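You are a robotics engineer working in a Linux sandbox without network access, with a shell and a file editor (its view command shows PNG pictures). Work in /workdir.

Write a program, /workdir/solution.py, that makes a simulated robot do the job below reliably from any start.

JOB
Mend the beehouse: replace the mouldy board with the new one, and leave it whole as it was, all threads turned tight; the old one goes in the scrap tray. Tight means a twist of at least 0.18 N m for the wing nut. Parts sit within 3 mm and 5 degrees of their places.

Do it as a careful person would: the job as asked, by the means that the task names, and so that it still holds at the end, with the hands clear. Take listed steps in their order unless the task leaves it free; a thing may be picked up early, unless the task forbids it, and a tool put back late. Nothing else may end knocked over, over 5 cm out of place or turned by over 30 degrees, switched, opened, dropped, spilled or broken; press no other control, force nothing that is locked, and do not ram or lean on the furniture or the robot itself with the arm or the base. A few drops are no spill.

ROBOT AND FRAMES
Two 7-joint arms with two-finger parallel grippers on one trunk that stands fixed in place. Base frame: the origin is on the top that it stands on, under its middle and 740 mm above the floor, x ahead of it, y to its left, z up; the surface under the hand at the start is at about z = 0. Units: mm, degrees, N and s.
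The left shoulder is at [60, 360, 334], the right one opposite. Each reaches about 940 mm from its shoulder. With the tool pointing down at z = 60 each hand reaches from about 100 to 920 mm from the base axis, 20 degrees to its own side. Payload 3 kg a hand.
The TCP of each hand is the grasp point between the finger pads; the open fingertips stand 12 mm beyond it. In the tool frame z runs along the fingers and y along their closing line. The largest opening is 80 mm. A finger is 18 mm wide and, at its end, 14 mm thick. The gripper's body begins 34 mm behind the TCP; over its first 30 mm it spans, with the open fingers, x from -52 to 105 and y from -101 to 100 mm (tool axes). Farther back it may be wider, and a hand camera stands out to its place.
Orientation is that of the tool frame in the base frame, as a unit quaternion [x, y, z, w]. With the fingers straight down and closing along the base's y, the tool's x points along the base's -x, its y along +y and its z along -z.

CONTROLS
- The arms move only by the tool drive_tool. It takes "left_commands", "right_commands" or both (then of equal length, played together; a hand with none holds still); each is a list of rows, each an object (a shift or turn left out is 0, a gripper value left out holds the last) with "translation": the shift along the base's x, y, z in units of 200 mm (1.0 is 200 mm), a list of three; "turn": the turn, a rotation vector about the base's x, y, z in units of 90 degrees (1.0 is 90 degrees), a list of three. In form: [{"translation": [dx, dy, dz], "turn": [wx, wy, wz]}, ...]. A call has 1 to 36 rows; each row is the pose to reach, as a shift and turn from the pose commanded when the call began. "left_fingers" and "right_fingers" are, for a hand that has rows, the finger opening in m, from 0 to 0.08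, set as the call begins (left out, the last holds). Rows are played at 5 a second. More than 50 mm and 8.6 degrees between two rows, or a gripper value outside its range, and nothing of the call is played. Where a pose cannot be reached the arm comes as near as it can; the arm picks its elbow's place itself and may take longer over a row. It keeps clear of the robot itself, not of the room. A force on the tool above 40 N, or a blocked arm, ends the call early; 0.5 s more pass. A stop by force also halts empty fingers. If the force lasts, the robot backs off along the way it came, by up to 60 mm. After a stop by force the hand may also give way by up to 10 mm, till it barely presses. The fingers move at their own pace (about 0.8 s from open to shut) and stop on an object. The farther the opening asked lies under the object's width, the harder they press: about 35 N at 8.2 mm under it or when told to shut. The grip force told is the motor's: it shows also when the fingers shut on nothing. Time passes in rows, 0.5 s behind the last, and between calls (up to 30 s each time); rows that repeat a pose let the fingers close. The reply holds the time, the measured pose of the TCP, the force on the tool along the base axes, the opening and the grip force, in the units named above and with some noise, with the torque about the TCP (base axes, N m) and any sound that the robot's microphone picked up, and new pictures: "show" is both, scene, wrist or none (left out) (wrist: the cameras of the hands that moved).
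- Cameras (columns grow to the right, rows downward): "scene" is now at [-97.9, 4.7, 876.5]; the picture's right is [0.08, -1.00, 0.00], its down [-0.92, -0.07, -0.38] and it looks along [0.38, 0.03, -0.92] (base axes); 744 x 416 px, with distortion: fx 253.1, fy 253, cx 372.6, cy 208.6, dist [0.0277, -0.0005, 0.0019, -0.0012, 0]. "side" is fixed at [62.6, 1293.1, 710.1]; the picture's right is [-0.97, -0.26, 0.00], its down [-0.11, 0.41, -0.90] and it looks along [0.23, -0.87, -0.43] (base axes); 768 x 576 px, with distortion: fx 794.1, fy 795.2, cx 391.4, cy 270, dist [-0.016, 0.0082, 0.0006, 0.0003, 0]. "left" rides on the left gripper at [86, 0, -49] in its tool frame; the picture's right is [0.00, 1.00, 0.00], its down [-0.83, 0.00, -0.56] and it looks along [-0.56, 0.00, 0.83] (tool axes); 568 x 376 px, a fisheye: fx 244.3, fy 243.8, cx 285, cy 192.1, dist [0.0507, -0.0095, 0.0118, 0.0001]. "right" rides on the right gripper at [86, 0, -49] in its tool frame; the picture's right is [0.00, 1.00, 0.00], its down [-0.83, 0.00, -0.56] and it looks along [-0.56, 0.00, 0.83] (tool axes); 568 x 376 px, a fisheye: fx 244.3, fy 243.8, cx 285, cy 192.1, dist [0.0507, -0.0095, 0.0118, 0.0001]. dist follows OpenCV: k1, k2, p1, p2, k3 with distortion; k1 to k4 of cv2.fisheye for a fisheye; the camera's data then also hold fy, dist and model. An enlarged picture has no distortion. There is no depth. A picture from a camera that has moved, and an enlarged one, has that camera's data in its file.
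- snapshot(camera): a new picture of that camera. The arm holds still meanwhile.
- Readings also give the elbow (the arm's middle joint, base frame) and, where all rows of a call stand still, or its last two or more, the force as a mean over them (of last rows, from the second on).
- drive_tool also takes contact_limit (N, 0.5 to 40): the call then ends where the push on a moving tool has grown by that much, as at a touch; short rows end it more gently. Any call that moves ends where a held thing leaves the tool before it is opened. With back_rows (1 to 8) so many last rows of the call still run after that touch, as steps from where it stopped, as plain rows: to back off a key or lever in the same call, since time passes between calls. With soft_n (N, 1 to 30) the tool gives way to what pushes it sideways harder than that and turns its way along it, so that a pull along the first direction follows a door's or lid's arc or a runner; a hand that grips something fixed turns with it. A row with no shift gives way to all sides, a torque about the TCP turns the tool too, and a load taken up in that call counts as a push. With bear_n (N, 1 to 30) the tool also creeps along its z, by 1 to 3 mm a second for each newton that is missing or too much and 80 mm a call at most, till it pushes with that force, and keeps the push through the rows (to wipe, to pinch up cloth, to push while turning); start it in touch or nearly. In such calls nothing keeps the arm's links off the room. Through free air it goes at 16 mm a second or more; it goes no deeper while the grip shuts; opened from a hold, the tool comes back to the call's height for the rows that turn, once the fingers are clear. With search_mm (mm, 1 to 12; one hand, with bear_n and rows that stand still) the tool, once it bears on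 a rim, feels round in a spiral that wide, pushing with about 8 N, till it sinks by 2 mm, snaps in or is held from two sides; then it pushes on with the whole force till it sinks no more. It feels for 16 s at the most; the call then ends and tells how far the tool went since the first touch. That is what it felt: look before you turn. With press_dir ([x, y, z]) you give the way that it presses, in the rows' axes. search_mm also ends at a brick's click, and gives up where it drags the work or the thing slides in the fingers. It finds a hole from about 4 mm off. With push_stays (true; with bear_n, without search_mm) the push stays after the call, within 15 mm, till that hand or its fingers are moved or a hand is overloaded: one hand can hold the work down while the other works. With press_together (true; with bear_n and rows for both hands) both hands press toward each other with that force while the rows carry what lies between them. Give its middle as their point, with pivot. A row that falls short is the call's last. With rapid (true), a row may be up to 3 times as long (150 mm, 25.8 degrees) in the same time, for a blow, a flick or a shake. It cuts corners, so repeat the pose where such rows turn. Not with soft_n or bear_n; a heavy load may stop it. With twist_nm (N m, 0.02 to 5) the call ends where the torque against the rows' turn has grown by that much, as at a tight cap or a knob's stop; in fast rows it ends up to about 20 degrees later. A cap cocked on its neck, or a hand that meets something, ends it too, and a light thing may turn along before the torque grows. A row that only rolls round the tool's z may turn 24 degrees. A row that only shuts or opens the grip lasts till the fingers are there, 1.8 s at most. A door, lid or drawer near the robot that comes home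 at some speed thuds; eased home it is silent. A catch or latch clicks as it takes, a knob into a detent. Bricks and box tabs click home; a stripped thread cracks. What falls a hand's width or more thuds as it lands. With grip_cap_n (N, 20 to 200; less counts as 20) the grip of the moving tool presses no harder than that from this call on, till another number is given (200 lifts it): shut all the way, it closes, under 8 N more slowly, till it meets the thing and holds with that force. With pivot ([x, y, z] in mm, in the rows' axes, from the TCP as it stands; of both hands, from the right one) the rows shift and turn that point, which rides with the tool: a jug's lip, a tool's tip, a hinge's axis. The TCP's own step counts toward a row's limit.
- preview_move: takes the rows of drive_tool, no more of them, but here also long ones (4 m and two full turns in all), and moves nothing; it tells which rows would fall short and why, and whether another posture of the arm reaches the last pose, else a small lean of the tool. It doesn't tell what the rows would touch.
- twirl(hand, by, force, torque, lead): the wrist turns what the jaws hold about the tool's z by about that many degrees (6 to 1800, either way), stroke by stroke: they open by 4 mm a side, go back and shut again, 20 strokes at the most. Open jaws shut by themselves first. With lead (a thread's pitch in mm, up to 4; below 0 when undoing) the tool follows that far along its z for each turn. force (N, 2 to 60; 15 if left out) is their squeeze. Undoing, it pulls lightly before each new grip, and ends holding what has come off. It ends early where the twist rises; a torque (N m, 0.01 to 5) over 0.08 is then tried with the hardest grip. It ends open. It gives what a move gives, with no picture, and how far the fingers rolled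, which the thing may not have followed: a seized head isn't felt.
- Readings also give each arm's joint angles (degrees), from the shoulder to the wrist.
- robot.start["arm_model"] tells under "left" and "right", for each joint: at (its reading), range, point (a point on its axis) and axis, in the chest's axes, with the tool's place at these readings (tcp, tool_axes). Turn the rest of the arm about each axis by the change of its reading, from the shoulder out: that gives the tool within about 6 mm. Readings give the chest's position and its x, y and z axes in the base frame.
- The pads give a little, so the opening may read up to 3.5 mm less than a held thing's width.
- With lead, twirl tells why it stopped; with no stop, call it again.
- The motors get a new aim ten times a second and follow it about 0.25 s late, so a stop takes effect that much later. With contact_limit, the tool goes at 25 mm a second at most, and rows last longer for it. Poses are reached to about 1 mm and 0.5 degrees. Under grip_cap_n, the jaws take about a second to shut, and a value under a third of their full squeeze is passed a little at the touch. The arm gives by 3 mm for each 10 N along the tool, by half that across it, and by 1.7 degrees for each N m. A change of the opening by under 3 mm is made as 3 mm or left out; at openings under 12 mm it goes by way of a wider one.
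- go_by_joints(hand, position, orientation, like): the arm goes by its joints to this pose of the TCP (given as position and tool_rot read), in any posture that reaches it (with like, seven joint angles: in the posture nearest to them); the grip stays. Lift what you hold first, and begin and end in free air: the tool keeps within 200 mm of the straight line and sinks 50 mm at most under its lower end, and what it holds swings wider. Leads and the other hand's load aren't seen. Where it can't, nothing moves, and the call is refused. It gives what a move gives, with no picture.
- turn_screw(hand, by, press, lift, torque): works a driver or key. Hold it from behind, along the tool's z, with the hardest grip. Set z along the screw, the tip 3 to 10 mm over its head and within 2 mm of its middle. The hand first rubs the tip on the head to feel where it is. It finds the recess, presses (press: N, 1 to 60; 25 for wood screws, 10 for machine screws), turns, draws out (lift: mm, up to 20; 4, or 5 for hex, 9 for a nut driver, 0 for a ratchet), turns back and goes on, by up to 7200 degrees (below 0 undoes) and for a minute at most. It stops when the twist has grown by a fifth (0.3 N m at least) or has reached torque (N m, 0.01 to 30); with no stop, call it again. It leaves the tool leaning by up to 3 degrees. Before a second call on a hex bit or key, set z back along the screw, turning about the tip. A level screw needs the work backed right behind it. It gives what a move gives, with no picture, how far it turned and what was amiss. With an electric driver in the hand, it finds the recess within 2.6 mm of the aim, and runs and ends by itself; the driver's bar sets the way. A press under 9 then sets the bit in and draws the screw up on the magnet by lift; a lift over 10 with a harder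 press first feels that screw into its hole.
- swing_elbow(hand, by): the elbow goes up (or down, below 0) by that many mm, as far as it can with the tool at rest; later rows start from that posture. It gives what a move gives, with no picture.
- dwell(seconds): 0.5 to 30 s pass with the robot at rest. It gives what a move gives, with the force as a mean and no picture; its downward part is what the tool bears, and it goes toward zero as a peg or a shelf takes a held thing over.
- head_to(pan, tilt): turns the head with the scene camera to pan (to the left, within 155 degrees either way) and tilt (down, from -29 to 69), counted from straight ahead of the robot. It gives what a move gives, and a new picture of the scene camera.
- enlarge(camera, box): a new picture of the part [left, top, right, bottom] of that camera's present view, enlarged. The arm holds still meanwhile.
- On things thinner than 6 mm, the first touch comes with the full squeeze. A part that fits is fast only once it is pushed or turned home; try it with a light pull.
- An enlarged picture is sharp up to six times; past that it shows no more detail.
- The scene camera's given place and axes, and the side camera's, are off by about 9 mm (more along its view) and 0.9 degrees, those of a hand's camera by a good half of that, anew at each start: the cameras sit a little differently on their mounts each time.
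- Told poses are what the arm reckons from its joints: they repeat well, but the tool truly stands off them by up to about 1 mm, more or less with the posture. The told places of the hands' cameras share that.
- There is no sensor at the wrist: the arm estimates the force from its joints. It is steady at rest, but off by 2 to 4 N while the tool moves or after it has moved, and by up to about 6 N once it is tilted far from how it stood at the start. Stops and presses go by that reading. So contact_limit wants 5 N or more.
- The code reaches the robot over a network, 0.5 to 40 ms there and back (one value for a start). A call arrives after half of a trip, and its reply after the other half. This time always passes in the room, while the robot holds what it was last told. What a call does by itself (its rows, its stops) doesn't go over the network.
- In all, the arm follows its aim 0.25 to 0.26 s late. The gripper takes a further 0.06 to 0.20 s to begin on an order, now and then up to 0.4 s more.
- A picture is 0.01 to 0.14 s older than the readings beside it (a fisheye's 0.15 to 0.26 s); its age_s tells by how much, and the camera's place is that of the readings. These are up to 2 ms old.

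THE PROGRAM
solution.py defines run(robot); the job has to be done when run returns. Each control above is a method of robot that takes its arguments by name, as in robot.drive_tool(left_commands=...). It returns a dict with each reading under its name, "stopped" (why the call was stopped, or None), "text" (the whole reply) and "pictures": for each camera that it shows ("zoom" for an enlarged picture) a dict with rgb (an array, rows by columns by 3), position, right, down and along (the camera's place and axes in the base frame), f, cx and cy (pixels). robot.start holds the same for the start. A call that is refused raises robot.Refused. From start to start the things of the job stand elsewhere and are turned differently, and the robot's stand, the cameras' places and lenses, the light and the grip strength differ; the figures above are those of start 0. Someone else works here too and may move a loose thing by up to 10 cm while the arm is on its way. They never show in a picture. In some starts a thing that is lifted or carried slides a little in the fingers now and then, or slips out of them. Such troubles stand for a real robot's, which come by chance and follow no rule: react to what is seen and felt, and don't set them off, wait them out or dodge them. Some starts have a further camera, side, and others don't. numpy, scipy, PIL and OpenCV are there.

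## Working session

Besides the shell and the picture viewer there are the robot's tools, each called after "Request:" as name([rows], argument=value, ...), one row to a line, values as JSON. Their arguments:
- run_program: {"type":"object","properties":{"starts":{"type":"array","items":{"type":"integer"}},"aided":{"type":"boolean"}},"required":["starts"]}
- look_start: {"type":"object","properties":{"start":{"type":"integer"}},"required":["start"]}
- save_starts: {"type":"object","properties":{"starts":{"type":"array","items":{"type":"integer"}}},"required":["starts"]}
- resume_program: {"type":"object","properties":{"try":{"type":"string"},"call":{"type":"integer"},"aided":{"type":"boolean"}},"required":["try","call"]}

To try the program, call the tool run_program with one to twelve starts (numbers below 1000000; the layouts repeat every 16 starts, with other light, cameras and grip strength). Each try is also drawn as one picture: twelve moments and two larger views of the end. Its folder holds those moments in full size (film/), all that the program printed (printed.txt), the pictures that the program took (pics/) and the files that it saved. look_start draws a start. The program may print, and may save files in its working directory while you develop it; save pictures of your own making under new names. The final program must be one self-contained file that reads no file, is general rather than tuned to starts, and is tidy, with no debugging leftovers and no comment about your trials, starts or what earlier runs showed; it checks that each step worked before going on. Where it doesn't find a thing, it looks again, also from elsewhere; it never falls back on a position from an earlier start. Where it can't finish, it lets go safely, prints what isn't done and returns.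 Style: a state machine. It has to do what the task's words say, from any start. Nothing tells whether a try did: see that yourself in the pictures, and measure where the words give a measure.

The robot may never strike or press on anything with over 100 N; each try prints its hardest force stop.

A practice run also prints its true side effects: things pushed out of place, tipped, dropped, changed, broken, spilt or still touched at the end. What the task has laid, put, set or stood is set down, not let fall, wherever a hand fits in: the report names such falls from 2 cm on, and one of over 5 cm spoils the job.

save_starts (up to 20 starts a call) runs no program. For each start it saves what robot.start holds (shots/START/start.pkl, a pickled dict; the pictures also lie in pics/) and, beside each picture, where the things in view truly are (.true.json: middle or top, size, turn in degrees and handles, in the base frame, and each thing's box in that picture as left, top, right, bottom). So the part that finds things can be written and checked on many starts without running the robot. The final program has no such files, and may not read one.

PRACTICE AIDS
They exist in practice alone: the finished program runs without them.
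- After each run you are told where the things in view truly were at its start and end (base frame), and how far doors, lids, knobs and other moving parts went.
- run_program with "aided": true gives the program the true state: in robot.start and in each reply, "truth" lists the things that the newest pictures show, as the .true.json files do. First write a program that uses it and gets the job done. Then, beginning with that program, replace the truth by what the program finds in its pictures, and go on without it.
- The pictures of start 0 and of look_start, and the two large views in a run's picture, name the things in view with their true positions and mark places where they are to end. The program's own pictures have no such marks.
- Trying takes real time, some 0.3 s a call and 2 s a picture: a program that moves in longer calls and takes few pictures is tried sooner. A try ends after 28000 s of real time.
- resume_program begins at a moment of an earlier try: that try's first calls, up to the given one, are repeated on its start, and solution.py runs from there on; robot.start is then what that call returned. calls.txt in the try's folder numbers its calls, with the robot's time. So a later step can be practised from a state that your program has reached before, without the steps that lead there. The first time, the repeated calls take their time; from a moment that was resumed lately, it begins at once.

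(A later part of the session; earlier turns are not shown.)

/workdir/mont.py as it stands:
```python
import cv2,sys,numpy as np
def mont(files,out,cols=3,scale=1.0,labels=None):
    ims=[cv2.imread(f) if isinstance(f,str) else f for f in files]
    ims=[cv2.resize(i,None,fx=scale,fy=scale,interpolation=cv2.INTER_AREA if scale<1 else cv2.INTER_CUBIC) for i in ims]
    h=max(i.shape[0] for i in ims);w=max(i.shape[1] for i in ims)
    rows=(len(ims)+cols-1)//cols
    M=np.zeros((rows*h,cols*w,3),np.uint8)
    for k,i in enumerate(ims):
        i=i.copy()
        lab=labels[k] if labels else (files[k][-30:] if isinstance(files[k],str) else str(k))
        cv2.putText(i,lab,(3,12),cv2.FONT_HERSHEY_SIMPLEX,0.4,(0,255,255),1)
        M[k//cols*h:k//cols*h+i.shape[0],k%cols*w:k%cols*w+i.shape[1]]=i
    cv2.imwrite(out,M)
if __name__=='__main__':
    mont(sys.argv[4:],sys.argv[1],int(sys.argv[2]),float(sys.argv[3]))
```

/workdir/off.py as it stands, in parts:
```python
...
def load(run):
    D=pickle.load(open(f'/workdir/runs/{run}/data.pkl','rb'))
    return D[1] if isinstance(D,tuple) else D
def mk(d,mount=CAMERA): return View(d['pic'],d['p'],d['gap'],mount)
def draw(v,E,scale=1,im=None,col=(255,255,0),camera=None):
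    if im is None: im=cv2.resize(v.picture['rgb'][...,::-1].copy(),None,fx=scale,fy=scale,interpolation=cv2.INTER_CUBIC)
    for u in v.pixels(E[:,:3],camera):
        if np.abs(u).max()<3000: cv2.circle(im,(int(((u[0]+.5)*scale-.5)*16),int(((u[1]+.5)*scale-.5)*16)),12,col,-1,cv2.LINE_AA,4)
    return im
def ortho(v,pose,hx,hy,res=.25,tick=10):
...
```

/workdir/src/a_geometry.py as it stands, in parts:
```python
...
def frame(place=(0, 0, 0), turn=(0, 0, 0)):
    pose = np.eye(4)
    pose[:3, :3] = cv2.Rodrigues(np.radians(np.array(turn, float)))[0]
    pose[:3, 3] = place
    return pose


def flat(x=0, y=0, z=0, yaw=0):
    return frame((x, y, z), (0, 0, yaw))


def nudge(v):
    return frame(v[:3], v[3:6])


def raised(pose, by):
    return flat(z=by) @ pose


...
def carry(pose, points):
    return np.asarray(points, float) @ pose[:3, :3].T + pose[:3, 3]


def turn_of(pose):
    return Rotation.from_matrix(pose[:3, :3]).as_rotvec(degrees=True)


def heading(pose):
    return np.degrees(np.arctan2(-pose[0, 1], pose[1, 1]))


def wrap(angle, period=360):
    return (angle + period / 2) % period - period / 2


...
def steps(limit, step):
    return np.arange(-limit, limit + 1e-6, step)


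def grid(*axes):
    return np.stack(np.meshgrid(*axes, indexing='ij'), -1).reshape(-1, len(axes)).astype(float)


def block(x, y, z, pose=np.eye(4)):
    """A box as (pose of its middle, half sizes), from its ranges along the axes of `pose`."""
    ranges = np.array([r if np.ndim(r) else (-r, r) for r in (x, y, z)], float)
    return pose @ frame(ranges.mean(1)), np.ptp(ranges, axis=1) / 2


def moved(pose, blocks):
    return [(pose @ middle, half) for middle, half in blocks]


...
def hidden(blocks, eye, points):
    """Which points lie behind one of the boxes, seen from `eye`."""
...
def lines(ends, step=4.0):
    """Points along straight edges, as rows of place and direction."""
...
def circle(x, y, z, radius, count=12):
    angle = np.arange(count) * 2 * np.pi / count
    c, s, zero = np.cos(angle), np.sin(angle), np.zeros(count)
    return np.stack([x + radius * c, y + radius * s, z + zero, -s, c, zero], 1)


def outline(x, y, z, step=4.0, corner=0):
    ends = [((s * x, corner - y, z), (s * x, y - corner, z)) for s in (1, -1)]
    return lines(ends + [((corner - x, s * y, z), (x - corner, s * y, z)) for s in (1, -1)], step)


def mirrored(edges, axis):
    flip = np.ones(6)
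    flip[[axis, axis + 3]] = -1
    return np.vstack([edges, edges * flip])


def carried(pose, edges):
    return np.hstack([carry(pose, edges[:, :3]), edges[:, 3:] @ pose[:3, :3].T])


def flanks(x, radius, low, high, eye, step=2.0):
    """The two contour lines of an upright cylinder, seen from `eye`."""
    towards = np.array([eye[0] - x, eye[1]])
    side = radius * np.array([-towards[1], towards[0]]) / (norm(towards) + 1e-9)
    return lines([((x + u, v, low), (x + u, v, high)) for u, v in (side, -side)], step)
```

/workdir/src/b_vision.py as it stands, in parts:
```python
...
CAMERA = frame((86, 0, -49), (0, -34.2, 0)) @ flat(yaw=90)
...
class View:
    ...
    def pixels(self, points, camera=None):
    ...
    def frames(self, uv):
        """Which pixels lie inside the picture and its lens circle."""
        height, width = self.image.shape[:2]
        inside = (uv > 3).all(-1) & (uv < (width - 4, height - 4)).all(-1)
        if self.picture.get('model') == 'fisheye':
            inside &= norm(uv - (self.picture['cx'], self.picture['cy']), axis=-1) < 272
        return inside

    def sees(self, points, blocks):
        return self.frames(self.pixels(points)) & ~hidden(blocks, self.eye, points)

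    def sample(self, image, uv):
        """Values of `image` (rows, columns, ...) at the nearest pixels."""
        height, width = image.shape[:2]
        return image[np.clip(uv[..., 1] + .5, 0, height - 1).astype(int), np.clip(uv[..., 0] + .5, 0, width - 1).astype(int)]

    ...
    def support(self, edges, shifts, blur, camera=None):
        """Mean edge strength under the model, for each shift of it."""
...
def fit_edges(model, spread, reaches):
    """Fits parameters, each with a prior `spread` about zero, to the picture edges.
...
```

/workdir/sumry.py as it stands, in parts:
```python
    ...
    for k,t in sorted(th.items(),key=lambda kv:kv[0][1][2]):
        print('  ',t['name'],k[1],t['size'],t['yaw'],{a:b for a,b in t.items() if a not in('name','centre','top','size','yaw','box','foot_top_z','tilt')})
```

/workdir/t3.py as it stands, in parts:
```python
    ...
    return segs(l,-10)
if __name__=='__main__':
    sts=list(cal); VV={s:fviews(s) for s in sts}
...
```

```bash
cd /workdir && cat >> src/b_vision.py <<'E'


# Edges of one finger (tool axes, y from the pad's face) and of the hand's body, as the hand camera sees them.
FINGER_EDGES = lines([((10.8, 8.1, 6.1), (10.8, 8.1, -6.2)), ((10.6, 13, 6), (10.6, 13.1, -6.3)),
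                      ((10.7, 14.5, -7.4), (12.1, 23.1, -22.3)), ((10.9, 24.9, -24.4), (10.8, 24.9, -31)),
                      ((10, 6.8, -7.3), (-4.5, 6.8, -7.4)), ((-7.3, 7.7, -8.2), (-8.2, 13.1, -17.3)),
                      ((-7.3, 1.4, -6.5), (-7.4, 5.9, -6.5)), ((8, 2.1, 9.8), (8.9, 11, 9.4))], 1.2)
BODY_EDGE = lines([((15.1, -60, -34.9), (15.1, 60, -34.9))], 8)
MOUNT_SPREAD = [6, 6, 6, .4, .4, .4]


def finger_edges(view):
    fingers = mirrored(carried(flat(y=view.gap / 2), FINGER_EDGES), 1)
    return carried(view.tool, np.vstack([fingers, BODY_EDGE]))


def mount_from_fingers(view):
    """Where the camera truly sits on the hand, and the share of finger edges that agree with it."""
    edges, shift = finger_edges(view), np.zeros(3)
    for limit, step, blur in ((15, 1.5, 4), (2, .5, 1.5)):
        shifts = shift + grid(*[steps(limit, step)] * 3)
        shift = shifts[view.support(edges, -shifts @ view.tool[:3, :3].T, blur, view.tool @ CAMERA).argmax()]
    rough = frame(shift) @ CAMERA
    x, share = fit_edges(lambda x: [(view, view.tool @ rough @ nudge(x), edges)], MOUNT_SPREAD, (5, 3, 2, 2))
    return rough @ nudge(x), share
E
cat > t6.py <<'E'
from off import *
cal=pickle.load(open('cal.pkl','rb')); M={}
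for run in sorted(glob.glob('runs/008_*')+glob.glob('runs/010_*')):
    run=run[5:]; s=int(run.split('start')[1]); seen=set()
    for d in load(run):
        if d['tag']=='fingers' and 'model' not in d['pic'] and d['side'] not in seen:
            seen.add(d['side']); t=time.time(); m,g=mount_from_fingers(mk(d)); D=inv(CAMERA)@m; M[s,d['side']]=m
            print(run,d['side'],D[:3,3],turn_of(D),round(g,2),cal[s][:6] if s in cal and d['side']=='right' else '',round(time.time()-t,2))
pickle.dump(M,open('mounts.pkl','wb'))
E
python3 t6.py
cat > t7.py <<'E'
from off import *
M=pickle.load(open('mounts.pkl','rb'))
def tp(d,name):
    t=[t for t in d['truth'] if t['name']==name][-1]; c=t.get('centre',t.get('top')); return flat(c[0],c[1],0,t['yaw']+90)
D=load('010_start5'); G={}
for d in D: G.setdefault(d['tag'],d)
V=lambda t:mk(G[t],M[5,'right'])
ims=[ortho(V('down orange'),raised(tp(G['down orange'],'orange nest board'),16),85,40,.2),
ortho(V('on new'),raised(tp(G['on new'],'new board'),86),85,40,.2),
ortho(V('house'),flat(285,170,22),110,65,.28),
ortho(V('down tray'),raised(tp(G['down tray'],'scrap tray'),28),115,70,.28)]
mont(ims,'v/a.png',2,1)
E
python3 t7.py
```

```text
008_start11 left [-5.51 -1.29  4.03] [-0.04 -0.31 -0.01] 0.92  1.77
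008_start11 right [ 0.2  -0.75 10.89] [-0.13 -0.04  0.36] 0.91 [ 0.54 -0.68 10.82  0.   -0.12  0.46] 0.53
008_start13 left [-0.09 -4.07 -0.25] [-0.03 -0.37 -0.81] 0.98  0.54
008_start13 right [-3.09  5.47 -5.42] [-0.08 -0.07  0.04] 0.95 [-2.84  5.68 -5.43  0.02 -0.19  0.29] 0.54
008_start14 left [ 0.94 -5.38  0.08] [-0.03 -0.11  0.27] 0.98  1.16
008_start14 right [ 0.14  0.69 -3.01] [-0.02  0.13 -0.08] 0.93 [ 0.12  0.88 -3.08  0.12  0.16 -0.02] 0.53
008_start4 left [-0.94 -2.72 -2.69] [0.21 0.4  0.19] 0.91  0.55
008_start4 right [-2.4   2.31  0.59] [-0.33 -0.11 -0.1 ] 0.99 [-2.04  2.08  0.51 -0.42 -0.23  0.17] 0.55
008_start5 left [-2.42  3.32  6.32] [0.37 0.52 0.24] 0.94  1.1
008_start5 right [ 4.05 -2.41  0.17] [-0.48  0.13  0.06] 0.96 [ 5.03 -2.63  0.06 -0.46 -0.12  0.11] 0.54
008_start9 left [0.04 2.08 3.69] [ 0.13 -0.24 -0.75] 0.95  0.54
008_start9 right [-0.42 -0.42 -0.42] [-0.25  0.3   0.03] 0.96 [-0.58 -0.16 -0.38 -0.13  0.34  0.08] 0.54
010_start1 right [ 5.43 -1.34  3.01] [ 0.13 -0.15 -0.31] 0.89  1.17
010_start11 right [ 0.19 -0.73 10.87] [-0.12 -0.03  0.36] 0.9 [ 0.54 -0.68 10.82  0.   -0.12  0.46] 0.92
010_start13 right [-3.26  5.39 -5.39] [-0.12 -0.01  0.01] 0.99 [-2.84  5.68 -5.43  0.02 -0.19  0.29] 0.62
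010_start5 right [ 4.12 -2.33  0.15] [-0.43  0.1   0.09] 0.97 [ 5.03 -2.63  0.06 -0.46 -0.12  0.11] 1.15
```

View /workdir/v/a.png

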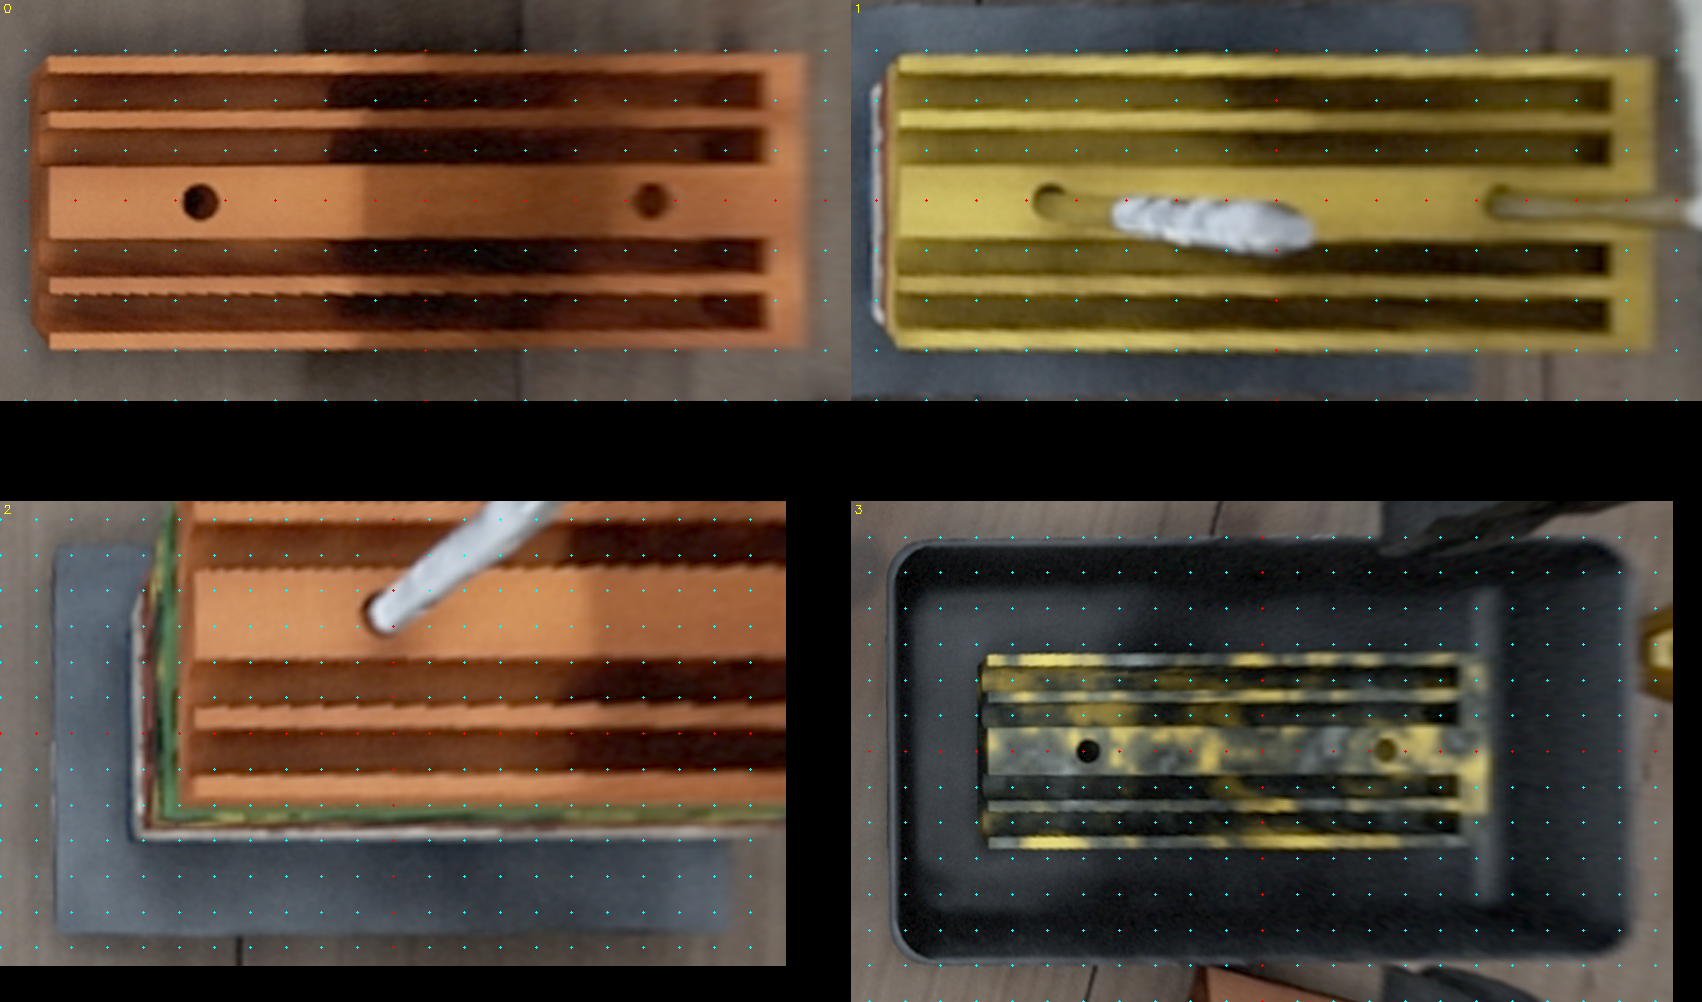

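```bash
cd /workdir && cat > t8.py <<'E'
from off import *
M=pickle.load(open('mounts.pkl','rb'))
def nut(p,eye):
    h,rh,rb_,ra,rb,zd,ze,t,R=p
    w=[]
    for y in(t,-t): w+=[((ra,y,h),(rb,y,20)),((rb,y,20),(R,y,20)),((R,y,20),(R,y,zd)),((R,y,zd),(8,y,ze))]
    w+=[((rb,-t,20),(rb,t,20)),((R,-t,20),(R,t,20))]
    W=np.vstack([np.hstack([np.array(a)+s*(np.array(b)-a),(np.array(b)-a)/norm(np.array(b)-a)]) for a,b in w for s in(.2,.4,.6,.8)])
    c=circle(0,0,h,rh,24); c=c[np.abs(circle(0,0,0,1,24)[:,1])>.4]
    side=rh*np.array([-eye[1],eye[0]])/norm(eye[:2])
    F=np.array([[s*side[0],s*side[1],z,0,0,1] for s in(1,-1) for z in(2,4,6)])
    return np.vstack([mirrored(W,0),c,circle(0,0,h,rb_,12),F])
p0=np.array([9,7.5,3,5,12,13,2,2,18.])
V=[]
for s in(1,5,11):
    for d in load(f'010_start{s}'):
        if d['tag'] in('nutheld','pre nut','over nut','nutdown'):
            ts=[t for t in d['truth'] if t['name']=='wing nut']; t=min(ts,key=lambda t:norm(np.array(t['centre'])-d['p']))
            V.append((mk(d,M[s,'right']),flat(*t['centre'][:2],t['centre'][2]-10,t['yaw'])))
B=[block(5.2,5.2,(0,8.5)),block(5.2,5.2,(0,8.5),flat(yaw=45)),block((11,17),2,(12,19)),block((-17,-11),2,(12,19)),block(12,2,(7,12))]
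vis=[~hidden(moved(P,B),v.eye,carried(P,nut(p0,carry(inv(P),v.eye)))[:,:3]) for v,P in V]
def model(x):
    out=[]
    for k,(v,P) in enumerate(V):
        Q=P@flat(*x[9+4*k:13+4*k]); out.append((v,v.camera,carried(Q,nut(p0+x[:9],carry(inv(P),v.eye)))[vis[k]]))
    return out
x,g=fit_edges(model,[1.5]*9+[.5,.5,.3,.5]*len(V),[4,4,3,3,2,2,2])
print(p0+x[:9],g,len(V))
ims=[]
for v,c,E in model(x)[:18]:
    u=v.pixels(E[:,:3]).mean(0)*3; im=draw(v,E,3); ims.append(im[int(u[1])-130:int(u[1])+130,int(u[0])-170:int(u[0])+170])
mont(ims,'v/a.png',6,1)
E
python3 t8.py
cat > t9.py <<'E'
from off import *
M=pickle.load(open('mounts.pkl','rb'))
import collections
R=collections.defaultdict(list)
for run in sorted(glob.glob('runs/008_*')+glob.glob('runs/010_*')):
    run=run[5:]; s=int(run.split('start')[1]); tab=None
    for d in load(run):
        if d['side']!='right' or 'model' not in d['pic']: continue
        v=mk(d,M[s,'right'])
        ch=lambda l:np.stack([l[...,0]-l[...,1],l[...,2]-l[...,1],l.max(-1)],-1)
        g=grid(steps(250,20)+350,steps(400,20),[0]); ok=v.frames(v.pixels(g))
        here=np.median(ch(v.sample(v.logs,v.pixels(g[ok]))),0)
        if tab is None: tab=here; print(run,'table',tab)
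        R['table'].append(here-tab)
        for t in d['truth'] or []:
            c=t.get('centre',t.get('top')); n=t['name'].split()[0]
            P=flat(*c,t['yaw']+90)
            if n in('new','orange','green','mouldy','red'):
                if n in('green','mouldy','red','orange') and c[2]>20 and not any(k in d['tag'] for k in('pre '+n,'held '+n)): continue
                pts=grid(steps(65,5),[-3,3],[8])
            elif n=='nest': pts=grid(steps(80,10),[-8,8],[15])
            elif n=='scrap': pts=grid(steps(80,10),steps(40,10),[0]); 
            elif n=='wing': pts=grid(steps(4,2),steps(4,2),[-1])
            elif n=='leaflet': pts=grid(steps(30,10)+29,steps(100,10),[0])
            else: continue
            uv=v.pixels(carry(P,pts)); ok=v.frames(uv)&(uv[:,1]<260)
            if ok.mean()>.6:
                l=ch(v.sample(v.logs,uv[ok])); R[n].append(np.r_[np.median(l,0)-tab*[1,1,0]-[0,0,here[2]],np.subtract(*np.percentile(l[:,1],[85,15]))])
for n,r in R.items(): print(n,len(r),*np.percentile(r,[5,25,50,75,95],axis=0).T)
E
python3 t9.py
```

```text
[10.39  7.35  2.74  4.7  11.95 10.48 -0.63  1.94 17.9 ] 0.7753914988814318 24
008_start11 table [ 0.26 -0.27 -0.93]
008_start13 table [ 0.14 -0.16 -1.1 ]
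008_start14 table [ 0.25 -0.19 -1.01]
008_start4 table [ 0.25 -0.29 -1.24]
008_start5 table [ 0.12 -0.11 -0.97]
008_start9 table [ 0.23 -0.23 -0.96]
010_start1 table [ 0.22 -0.21 -0.82]
010_start11 table [ 0.26 -0.27 -0.93]
010_start13 table [ 0.14 -0.16 -0.99]
010_start5 table [ 0.12 -0.11 -1.03]
table 269 [-0.06 -0.01  0.    0.02  0.04] [-0.06 -0.02 -0.01  0.    0.03] [-0.37 -0.19 -0.11 -0.04  0.03]
new 162 [-0.68 -0.06 -0.03  0.02  0.42] [-0.74 -0.71 -0.66 -0.54 -0.12] [-0.26  0.52  0.74  0.8   0.88] [0.06 0.09 0.1  0.15 0.49]
nest 113 [0.26 0.31 0.34 0.36 0.41] [-0.26 -0.18 -0.16 -0.13 -0.11] [-0.18  0.02  0.21  0.29  0.35] [0.04 0.07 0.13 0.24 0.49]
wing 315 [-0.09  0.02  0.09  0.18  0.39] [-0.98 -0.81 -0.68 -0.55 -0.34] [-0.3  -0.03  0.27  0.44  0.74] [0.05 0.22 0.32 0.43 0.89]
scrap 306 [-0.22 -0.21 -0.19 -0.15 -0.12] [-0.19 -0.13  0.19  0.2   0.2 ] [-0.89 -0.77 -0.66 -0.49 -0.2 ] [0.02 0.03 0.04 0.6  0.72]
leaflet 4 [-0.23 -0.22 -0.21 -0.18 -0.16] [0.12 0.12 0.15 0.18 0.18] [0.7  0.72 0.73 0.77 0.84] [0.01 0.02 0.02 0.03 0.03]
green 11 [-0.74 -0.72 -0.68 -0.65 -0.44] [-0.49 -0.48 -0.41 -0.36 -0.16] [0.06 0.09 0.14 0.25 0.3 ] [0.06 0.07 0.08 0.2  0.46]
mouldy 61 [-0.17 -0.15 -0.14 -0.13 -0.13] [-0.21 -0.19 -0.17 -0.15 -0.13] [-0.16 -0.04  0.02  0.07  0.14] [0.26 0.33 0.37 0.42 0.47]
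orange 38 [0.35 0.38 0.39 0.43 0.48] [-0.59 -0.44 -0.42 -0.41 -0.4 ] [0.47 0.67 0.71 0.73 0.86] [0.05 0.06 0.07 0.09 0.43]
```

View /workdir/v/a.png

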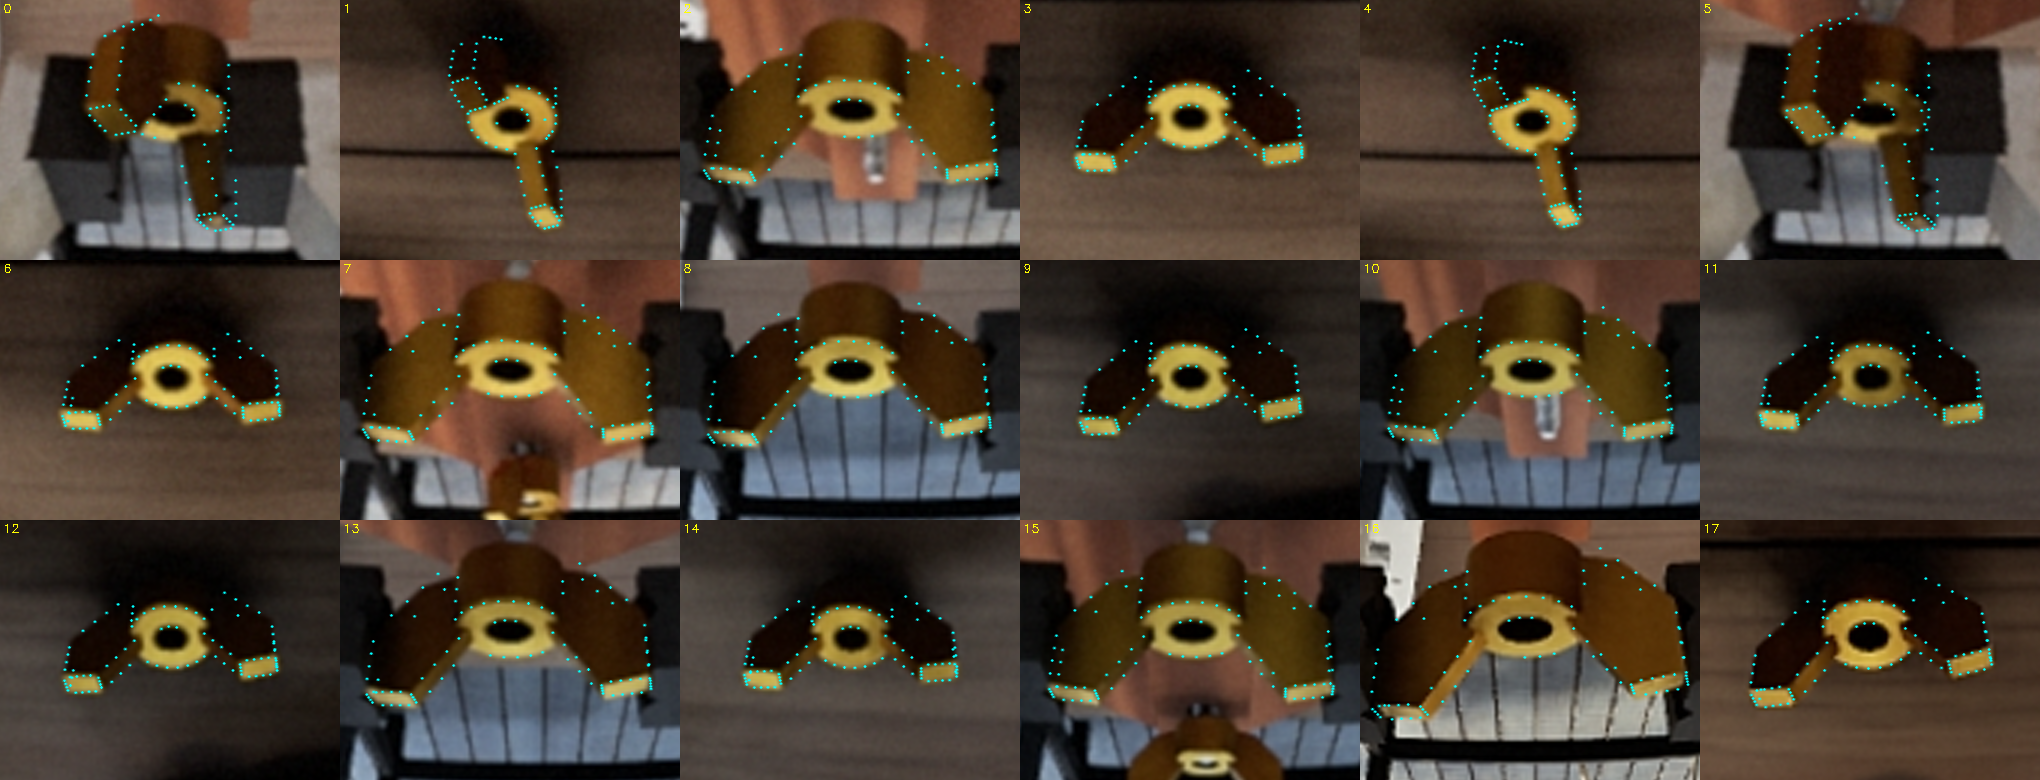

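```bash
cd /workdir && cat > src/c_things.py <<'E'
# ---------------------------------------------------------------- things
# A part's frame lies in the middle of its underside, with x along its length.

ROD_X, ROD_TOP, FOOT_TOP, TRAY_FLOOR = 45, 161, 22, 4


class Shape:
    """Visible edges, solid boxes, and the top face by whose colour the shape is sought."""

    def __init__(self, half, height, edges, blocks, period, face=None, border=8, upright=()):
        self.half, self.height, self.blocks, self.period, self.upright = half, height, blocks, period, upright
        self.fixed_edges = edges
        self.face, x, y = face or (flat(z=height), *half)
        self.inside = carry(self.face, grid(np.linspace(-.92, .92, 9) * x, np.linspace(-.88, .88, 5) * y, [0]))
        self.outside = carry(self.face, outline(x + border, y + border, 0, (x + y + 2 * border) / 10)[:, :3])
        self.skin = np.vstack([carry(m, grid(*[np.linspace(-h, h, int(h / (5 + max(half) / 25)) + 2) for h in size]))
                               for m, size in blocks])

    def edges(self, eye):
        return np.vstack([self.fixed_edges] + [flanks(*cylinder, eye) for cylinder in self.upright])


def board_shape():
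    """Four grooves run from the open end at -x to an end wall at +x."""
    sides = [((-75, y, 16), (67.5, y, 16)) for y in (7.3, 14.8, 18.2, 25.7)]
    ends = [((-75, a, 16), (-75, b, 16)) for a, b in ((0, 7.3), (14.8, 18.2), (25.7, 29))]
    ends += [((67.5, a, 16), (67.5, b, 16)) for a, b in ((7.3, 14.8), (18.2, 25.7))] + [((75, 0, 16), (75, 29, 16))]
    half = np.vstack([lines(sides, 12), lines([((-75, 29, 16), (75, 29, 16))], 6), lines(ends, 2)])
    edges = [mirrored(half, 1), mirrored(circle(ROD_X, 0, 16, 3.6, 16), 0), outline(75, 29, 0, 10)]
    return Shape((75, 29), 16, np.vstack(edges), [block(75, 29, (0, 16))], 360)


def roof_shape():
    quarter = np.vstack([lines([((0, 12, 30), (88, 12, 30)), ((0, 46, 4), (88, 46, 4))], 6),
                         lines([((88, 0, 30), (88, 12, 30)), ((88, 16, 16.7), (88, 46, 4))], 3)])
    edges = [mirrored(mirrored(quarter, 0), 1), mirrored(circle(ROD_X, 0, 30, 3.6, 16), 0)]
    blocks = [block(88, 46, (0, 4)), block(88, 28, (0, 11)), block(88, 12, (0, 30))]
    return Shape((88, 46), 30, np.vstack(edges), blocks, 180, (flat(z=8), 88, 46), 10)


def nut_shape():
    profile = [(4.7, 10.4), (12, 20), (18, 20), (18, 10.5)]
    wing = [((a, 2, b), (c, 2, d)) for (a, b), (c, d) in zip(profile, profile[1:])]
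    wing = np.vstack([mirrored(lines(wing, 2), 1), lines([((x, -2, 20), (x, 2, 20)) for x in (12, 18)], 1.3)])
    rim = circle(0, 0, 10.4, 7.4, 28)
    edges = [mirrored(wing, 0), rim[np.abs(rim[:, 1]) > 2.5], circle(0, 0, 10.4, 2.75, 16)]
    blocks = [block(5.2, 5.2, (0, 10), flat(yaw=yaw)) for yaw in (0, 45)] + [block(12, 2, (4, 11))]
    blocks += [block(x, 2, (10.5, 20)) for x in ((12, 18), (-18, -12))]
    return Shape((18, 7.5), 20, np.vstack(edges), blocks, 180, (flat(z=11), 12, 4), 16, [(0, 7.4, 2, 9)])


def foot_shape():
    rods = (-ROD_X, ROD_X)
    edges = [outline(95, 54.7, FOOT_TOP, 5, 3)] + [circle(x, 0, ROD_TOP, 1.5, 8) for x in rods]
    blocks = [block(95, 55, (0, FOOT_TOP))] + [block((x - 2, x + 2), 2, (FOOT_TOP, ROD_TOP)) for x in rods]
    return Shape((95, 55), FOOT_TOP, np.vstack(edges), blocks, 360, upright=[(x, 3, 127, 157) for x in rods])


def tray_shape():
    walls = [block((s * 100, s * 104), 59, (0, 28)) for s in (1, -1)] + [block(104, (s * 55, s * 59), (0, 28)) for s in (1, -1)]
    return Shape((104, 59), 28, outline(104, 59, 28, 5, 14), walls + [block(100, 55, (0, TRAY_FLOOR))], 180,
                 (flat(z=24), 104, 59), 10)


def leaflet_shape():
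    """A sheet that leans back towards +x, on its stand."""
    sheet = frame((-29, 0, 132.5), (0, -63, 0))
    blocks = [block(149, 210, (-4, 0), sheet), block((30, 97), 210, (0, 60)), block((30, 60), 210, (0, 200))]
    return Shape((97, 210), 265, carried(sheet, outline(148.5, 210, 0, 10)), blocks, 360, (sheet, 148.5, 210), 14)


BOARD, ROOF, NUT, FOOT, TRAY, LEAFLET = (make() for make in (board_shape, roof_shape, nut_shape, foot_shape, tray_shape, leaflet_shape))

# Colours as log red/green, log blue/green and, where it tells, log brightness; all counted from the bench top's.
YELLOW, BRASS, TERRACOTTA = (-.03, -.68, 0), (.08, -.7, 0), (.34, -.16, 0)
BLACK, WHITE = (-.2, .19, -.7), (-.21, .15, .73)


class Thing:
    """A thing and what carries it: the bench (None), another thing or an arm."""

    def __init__(self, name, shape, *colours):
        self.name, self.shape, self.colours = name, shape, list(colours)
        self.carrier = self.offset = None

    @property
    def pose(self):
        return self.offset if self.carrier is None else self.carrier.pose @ self.offset

    def set(self, pose, carrier=None):
        self.carrier, self.offset = carrier, pose if carrier is None else inv(carrier.pose) @ pose

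    def blocks(self):
        return moved(self.pose, self.shape.blocks)

    def edges(self, eye):
        return carried(self.pose, self.shape.edges(carry(inv(self.pose), eye)))


def tints(view, bench):
    """Each pixel's colour, counted from the bench top's."""
    red, green, blue = np.moveaxis(view.logs, -1, 0)
    return np.stack([red - green, blue - green, view.logs.max(-1)], -1) - np.float32(bench)


def bench_colour(view):
    """The colour that most of the bench top in this view has."""
    uv = view.pixels(grid(steps(240, 15) + 380, steps(450, 15), [0]))
    colours = view.sample(tints(view, 0), uv[view.frames(uv)])
    return np.median(colours[colours[:, 0] > np.median(colours[:, 0])], 0)


def likeness(view, bench, colours):
    """0 to 1 per pixel: how well it matches one of the colours."""
    tint, best = tints(view, bench), 0
    for *hue, light in colours:
        size = norm(hue)
        along, across = tint[..., :2] @ np.float32(hue) / size, tint[..., :2] @ np.float32([-hue[1], hue[0]]) / size
        match = np.clip((along / size - .35) / .3, 0, 1) * np.exp(-(across / (.08 + .27 * np.abs(along))) ** 4)
        if light:
            match *= np.clip(tint[..., 2] / light * 3 + .2, 0, 1)
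        best = np.maximum(best, match)
    return best


def seek(view, match, shape, places, blocks, yaws=None):
    """The pose, at one of the places, where the shape's top face best covers the matching pixels; and its score."""
    middles = places + (0, 0, shape.face[2, 3])
    places = places[view.sample(cv2.blur(match, (5, 5)), view.pixels(middles)) > .3]
    places = places[view.sees(places + (0, 0, shape.face[2, 3]), blocks)]
    best = None, 0
    for yaw in np.arange(-90, 90, 5) if yaws is None else yaws:
        if len(places):
            uv = [view.pixels(carry(flat(yaw=yaw), points) + places[:, None]) for points in (shape.inside, shape.outside)]
            inside, outside = ((view.sample(match, u) * view.frames(u)).mean(1) for u in uv)
            score = inside - outside
            if score.max() > best[1]:
                best = flat(*places[score.argmax()], yaw), score.max()
    return best


def align(view, edges, pose, reach, swing, blocks):
    """The slide and turn on the level, about `pose`, that lays the edges on the picture's; and the share met."""
    edges = edges[view.sees(edges[:, :3], blocks)]
    if len(edges) < 25:
        return np.eye(4), 0
    centre = frame(pose[:3, 3])
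    local = carried(inv(centre), edges)
    pitch = norm(edges[:, :3] - view.eye, axis=1).min() / view.picture['f']
    step = max(1.6 * pitch, reach / 9)
    shifts = grid(steps(step * np.ceil(reach / step), step), steps(step * np.ceil(reach / step), step), [0])
    turn = np.degrees(1.5 * step / norm(local[:, :2], axis=1).max())
    yaws = steps(turn * np.ceil(swing / turn), turn)
    scores = np.array([view.support(carried(centre @ flat(yaw=yaw), local), shifts, 1.0) for yaw in yaws])
    row, column = np.unravel_index(scores.argmax(), scores.shape)
    start = centre @ flat(*shifts[column], yaws[row])
    x, share = fit_edges(lambda x: [(view, view.camera, carried(start @ flat(x[0], x[1], 0, x[2]), local))],
                         (3, 3, 5), (3, 2, 2))
    return start @ flat(x[0], x[1], 0, x[2]) @ inv(centre), share


def hand_blocks(gap):
    """The gripper, its camera and its flange, in tool axes."""
    fingers = [block(10, np.sort(s * (gap / 2 + np.array(y))), z)
               for s in (1, -1) for y, z in (((0, 14), (-8, 12)), ((6, 21), (-18, -8)), ((4, 25), (-34, -18)))]
    return fingers + [block(18, 101, (-50, -34)), block(27, 103, (-100, -50)), block((-52, -27), 17, (-84, -44)),
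                      block((66, 106), 24, (-70, -34)), block((27, 90), 14, (-100, -66)), block(46, 46, (-170, -100))]


def own_blocks(view):
    """What of the hand stands in its camera's way."""
    return moved(view.tool, hand_blocks(view.gap)[:8])
E
cat > t10.py <<'E'
from off import *
M=pickle.load(open('mounts.pkl','rb'))
SH={'new':(BOARD,[YELLOW]),'orange':(BOARD,[(.39,-.42,0)]),'green':(BOARD,[(-.68,-.41,0)]),'nest':(ROOF,[TERRACOTTA]),'scrap':(TRAY,[BLACK]),'leaflet':(LEAFLET,[WHITE]),'wing':(NUT,[BRASS]),
 'mouldy':(BOARD,[YELLOW,BLACK]),'slate':(FOOT,[]),'red':(BOARD,[]),'white':(BOARD,[]),'blue':(BOARD,[])}
def things(d):
    out=[]
    for t in d['truth']:
        n=t['name'].split()[0]; sh,col=SH[n]; c=np.array(t.get('centre',t.get('top')))
        z=0 if n in('scrap','slate','leaflet') else t['foot_top_z'][0]
        T=Thing(n,sh,*col); T.set(flat(c[0],c[1],z,t['yaw']+(0 if n=='wing' else 90))); out.append(T)
    return out
if __name__=='__main__':
  ims=[]
  for run in sorted(glob.glob('runs/008_*')+glob.glob('runs/010_start1')):
    run=run[5:]; s=int(run.split('start')[1])
    for d in load(run):
        if d['tag']!='survey' or 'model' not in d['pic']: continue
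        v=mk(d,M[s,'right']); bench=bench_colour(v); im=None; L=0
        for T in things(d):
            if T.name not in('nest','scrap','leaflet','new'): continue
            t=time.time(); m=likeness(v,bench,T.colours); step=12 if T.name=='leaflet' else 6
            P,sc=seek(v,m,T.shape,grid(steps(330,step)+390,steps(650,step),[T.pose[2,3]]),own_blocks(v),steps(45,3) if T.name=='leaflet' else None)
            L=L+m[...,None]*{'nest':(0,0,255),'scrap':(255,0,0),'leaflet':(255,255,255),'new':(0,255,255)}[T.name]
            if P is None: print(run,T.name,'none'); continue
            tr=T.pose; T.set(P); t1=time.time()-t
            c,sh=align(v,T.edges(v.eye),P,30 if T.name=='leaflet' else 9,6,own_blocks(v)+T.blocks()); T.set(c@P)
            e=lambda P:np.r_[P[:2,3]-tr[:2,3],wrap(heading(P)-heading(tr),180)]
            print(run,T.name,round(sc,2),e(P),e(T.pose),round(sh,2),round(t1,1),round(time.time()-t-t1,1))
            im=draw(v,T.edges(v.eye),1,im)
        ims+=[im,np.clip(L,0,255).astype(np.uint8)]
  mont(ims[:12],'v/a.png',4,.85)
E
python3 t10.py
```

```text
008_start11 new 0.72 [ 3.  3. -5.] [-0.31  1.89 -0.24] 0.81 0.2 0.4
008_start11 nest 0.83 [ 9. -6.  0.] [-0.01  0.08  0.15] 0.79 0.4 0.0
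008_start11 scrap 0.97 [3. 4. 2.] [ 1.51  1.61 -0.6 ] 0.85 0.8 0.0
008_start13 new 0.92 [-1. -9.  1.] [-0.59 -0.93  0.46] 0.92 0.2 0.2
008_start13 nest 0.97 [ 5. -2.  0.] [ 0.14 -0.68  0.26] 0.87 0.5 0.0
008_start13 scrap 0.98 [-3. -1. -1.] [-1.01  2.03 -0.52] 0.81 0.8 0.0
008_start14 new 0.82 [-1. -8.  1.] [ 1.5  -1.9   0.36] 0.9 0.2 0.2
008_start14 nest 0.79 [-3. -6.  0.] [ 0.53 -1.55  0.15] 0.74 0.4 0.0
008_start14 scrap 0.94 [-2.  2.  0.] [ 2.71 -1.14 -0.6 ] 0.69 0.8 0.0
008_start4 new 0.86 [ -2. -12.   3.] [ 0.45 -1.09  0.61] 0.79 0.2 0.2
008_start4 nest 0.89 [ 3. -2.  0.] [-0.48 -0.62  0.1 ] 0.84 0.4 0.0
008_start4 scrap 0.98 [-1.  3.  2.] [ 1.67  0.26 -0.28] 0.81 0.7 0.0
008_start5 new 0.81 [-6. -3.  4.] [-3.06 -1.51  0.2 ] 0.73 0.4 0.3
008_start5 nest 0.9 [-3. -4.  0.] [-1.88 -1.07  0.01] 0.79 0.4 0.0
008_start5 scrap 0.96 [-5. -2.  0.] [-0.33  1.87  0.41] 0.69 0.8 0.0
008_start5 scrap 0.96 [-5. -2.  0.] [-0.33  1.87  0.41] 0.69 0.8 0.0
008_start9 new 0.73 [40. -5. -2.] [28.66 -1.9  -0.56] 0.51 0.2 0.1
008_start9 nest 0.91 [5. 0. 0.] [ 1.18 -1.79 -0.03] 0.83 0.5 0.0
008_start9 scrap 0.97 [1. 5. 2.] [ 0.42  0.16 -0.11] 0.87 0.6 0.0
010_start1 new 0.88 [-5. -5. -1.] [ 0.06 -1.14 -1.34] 0.71 0.2 0.3
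010_start1 nest 0.9 [ 5. -4.  0.] [ 0.7  -1.12  0.34] 0.79 0.4 0.0
010_start1 scrap 0.99 [-1. -3.  2.] [ 0.4   1.31 -0.89] 0.8 0.7 0.0
010_start1 scrap 0.99 [-1. -3.  2.] [ 0.4   1.31 -0.89] 0.8 0.7 0.0
```

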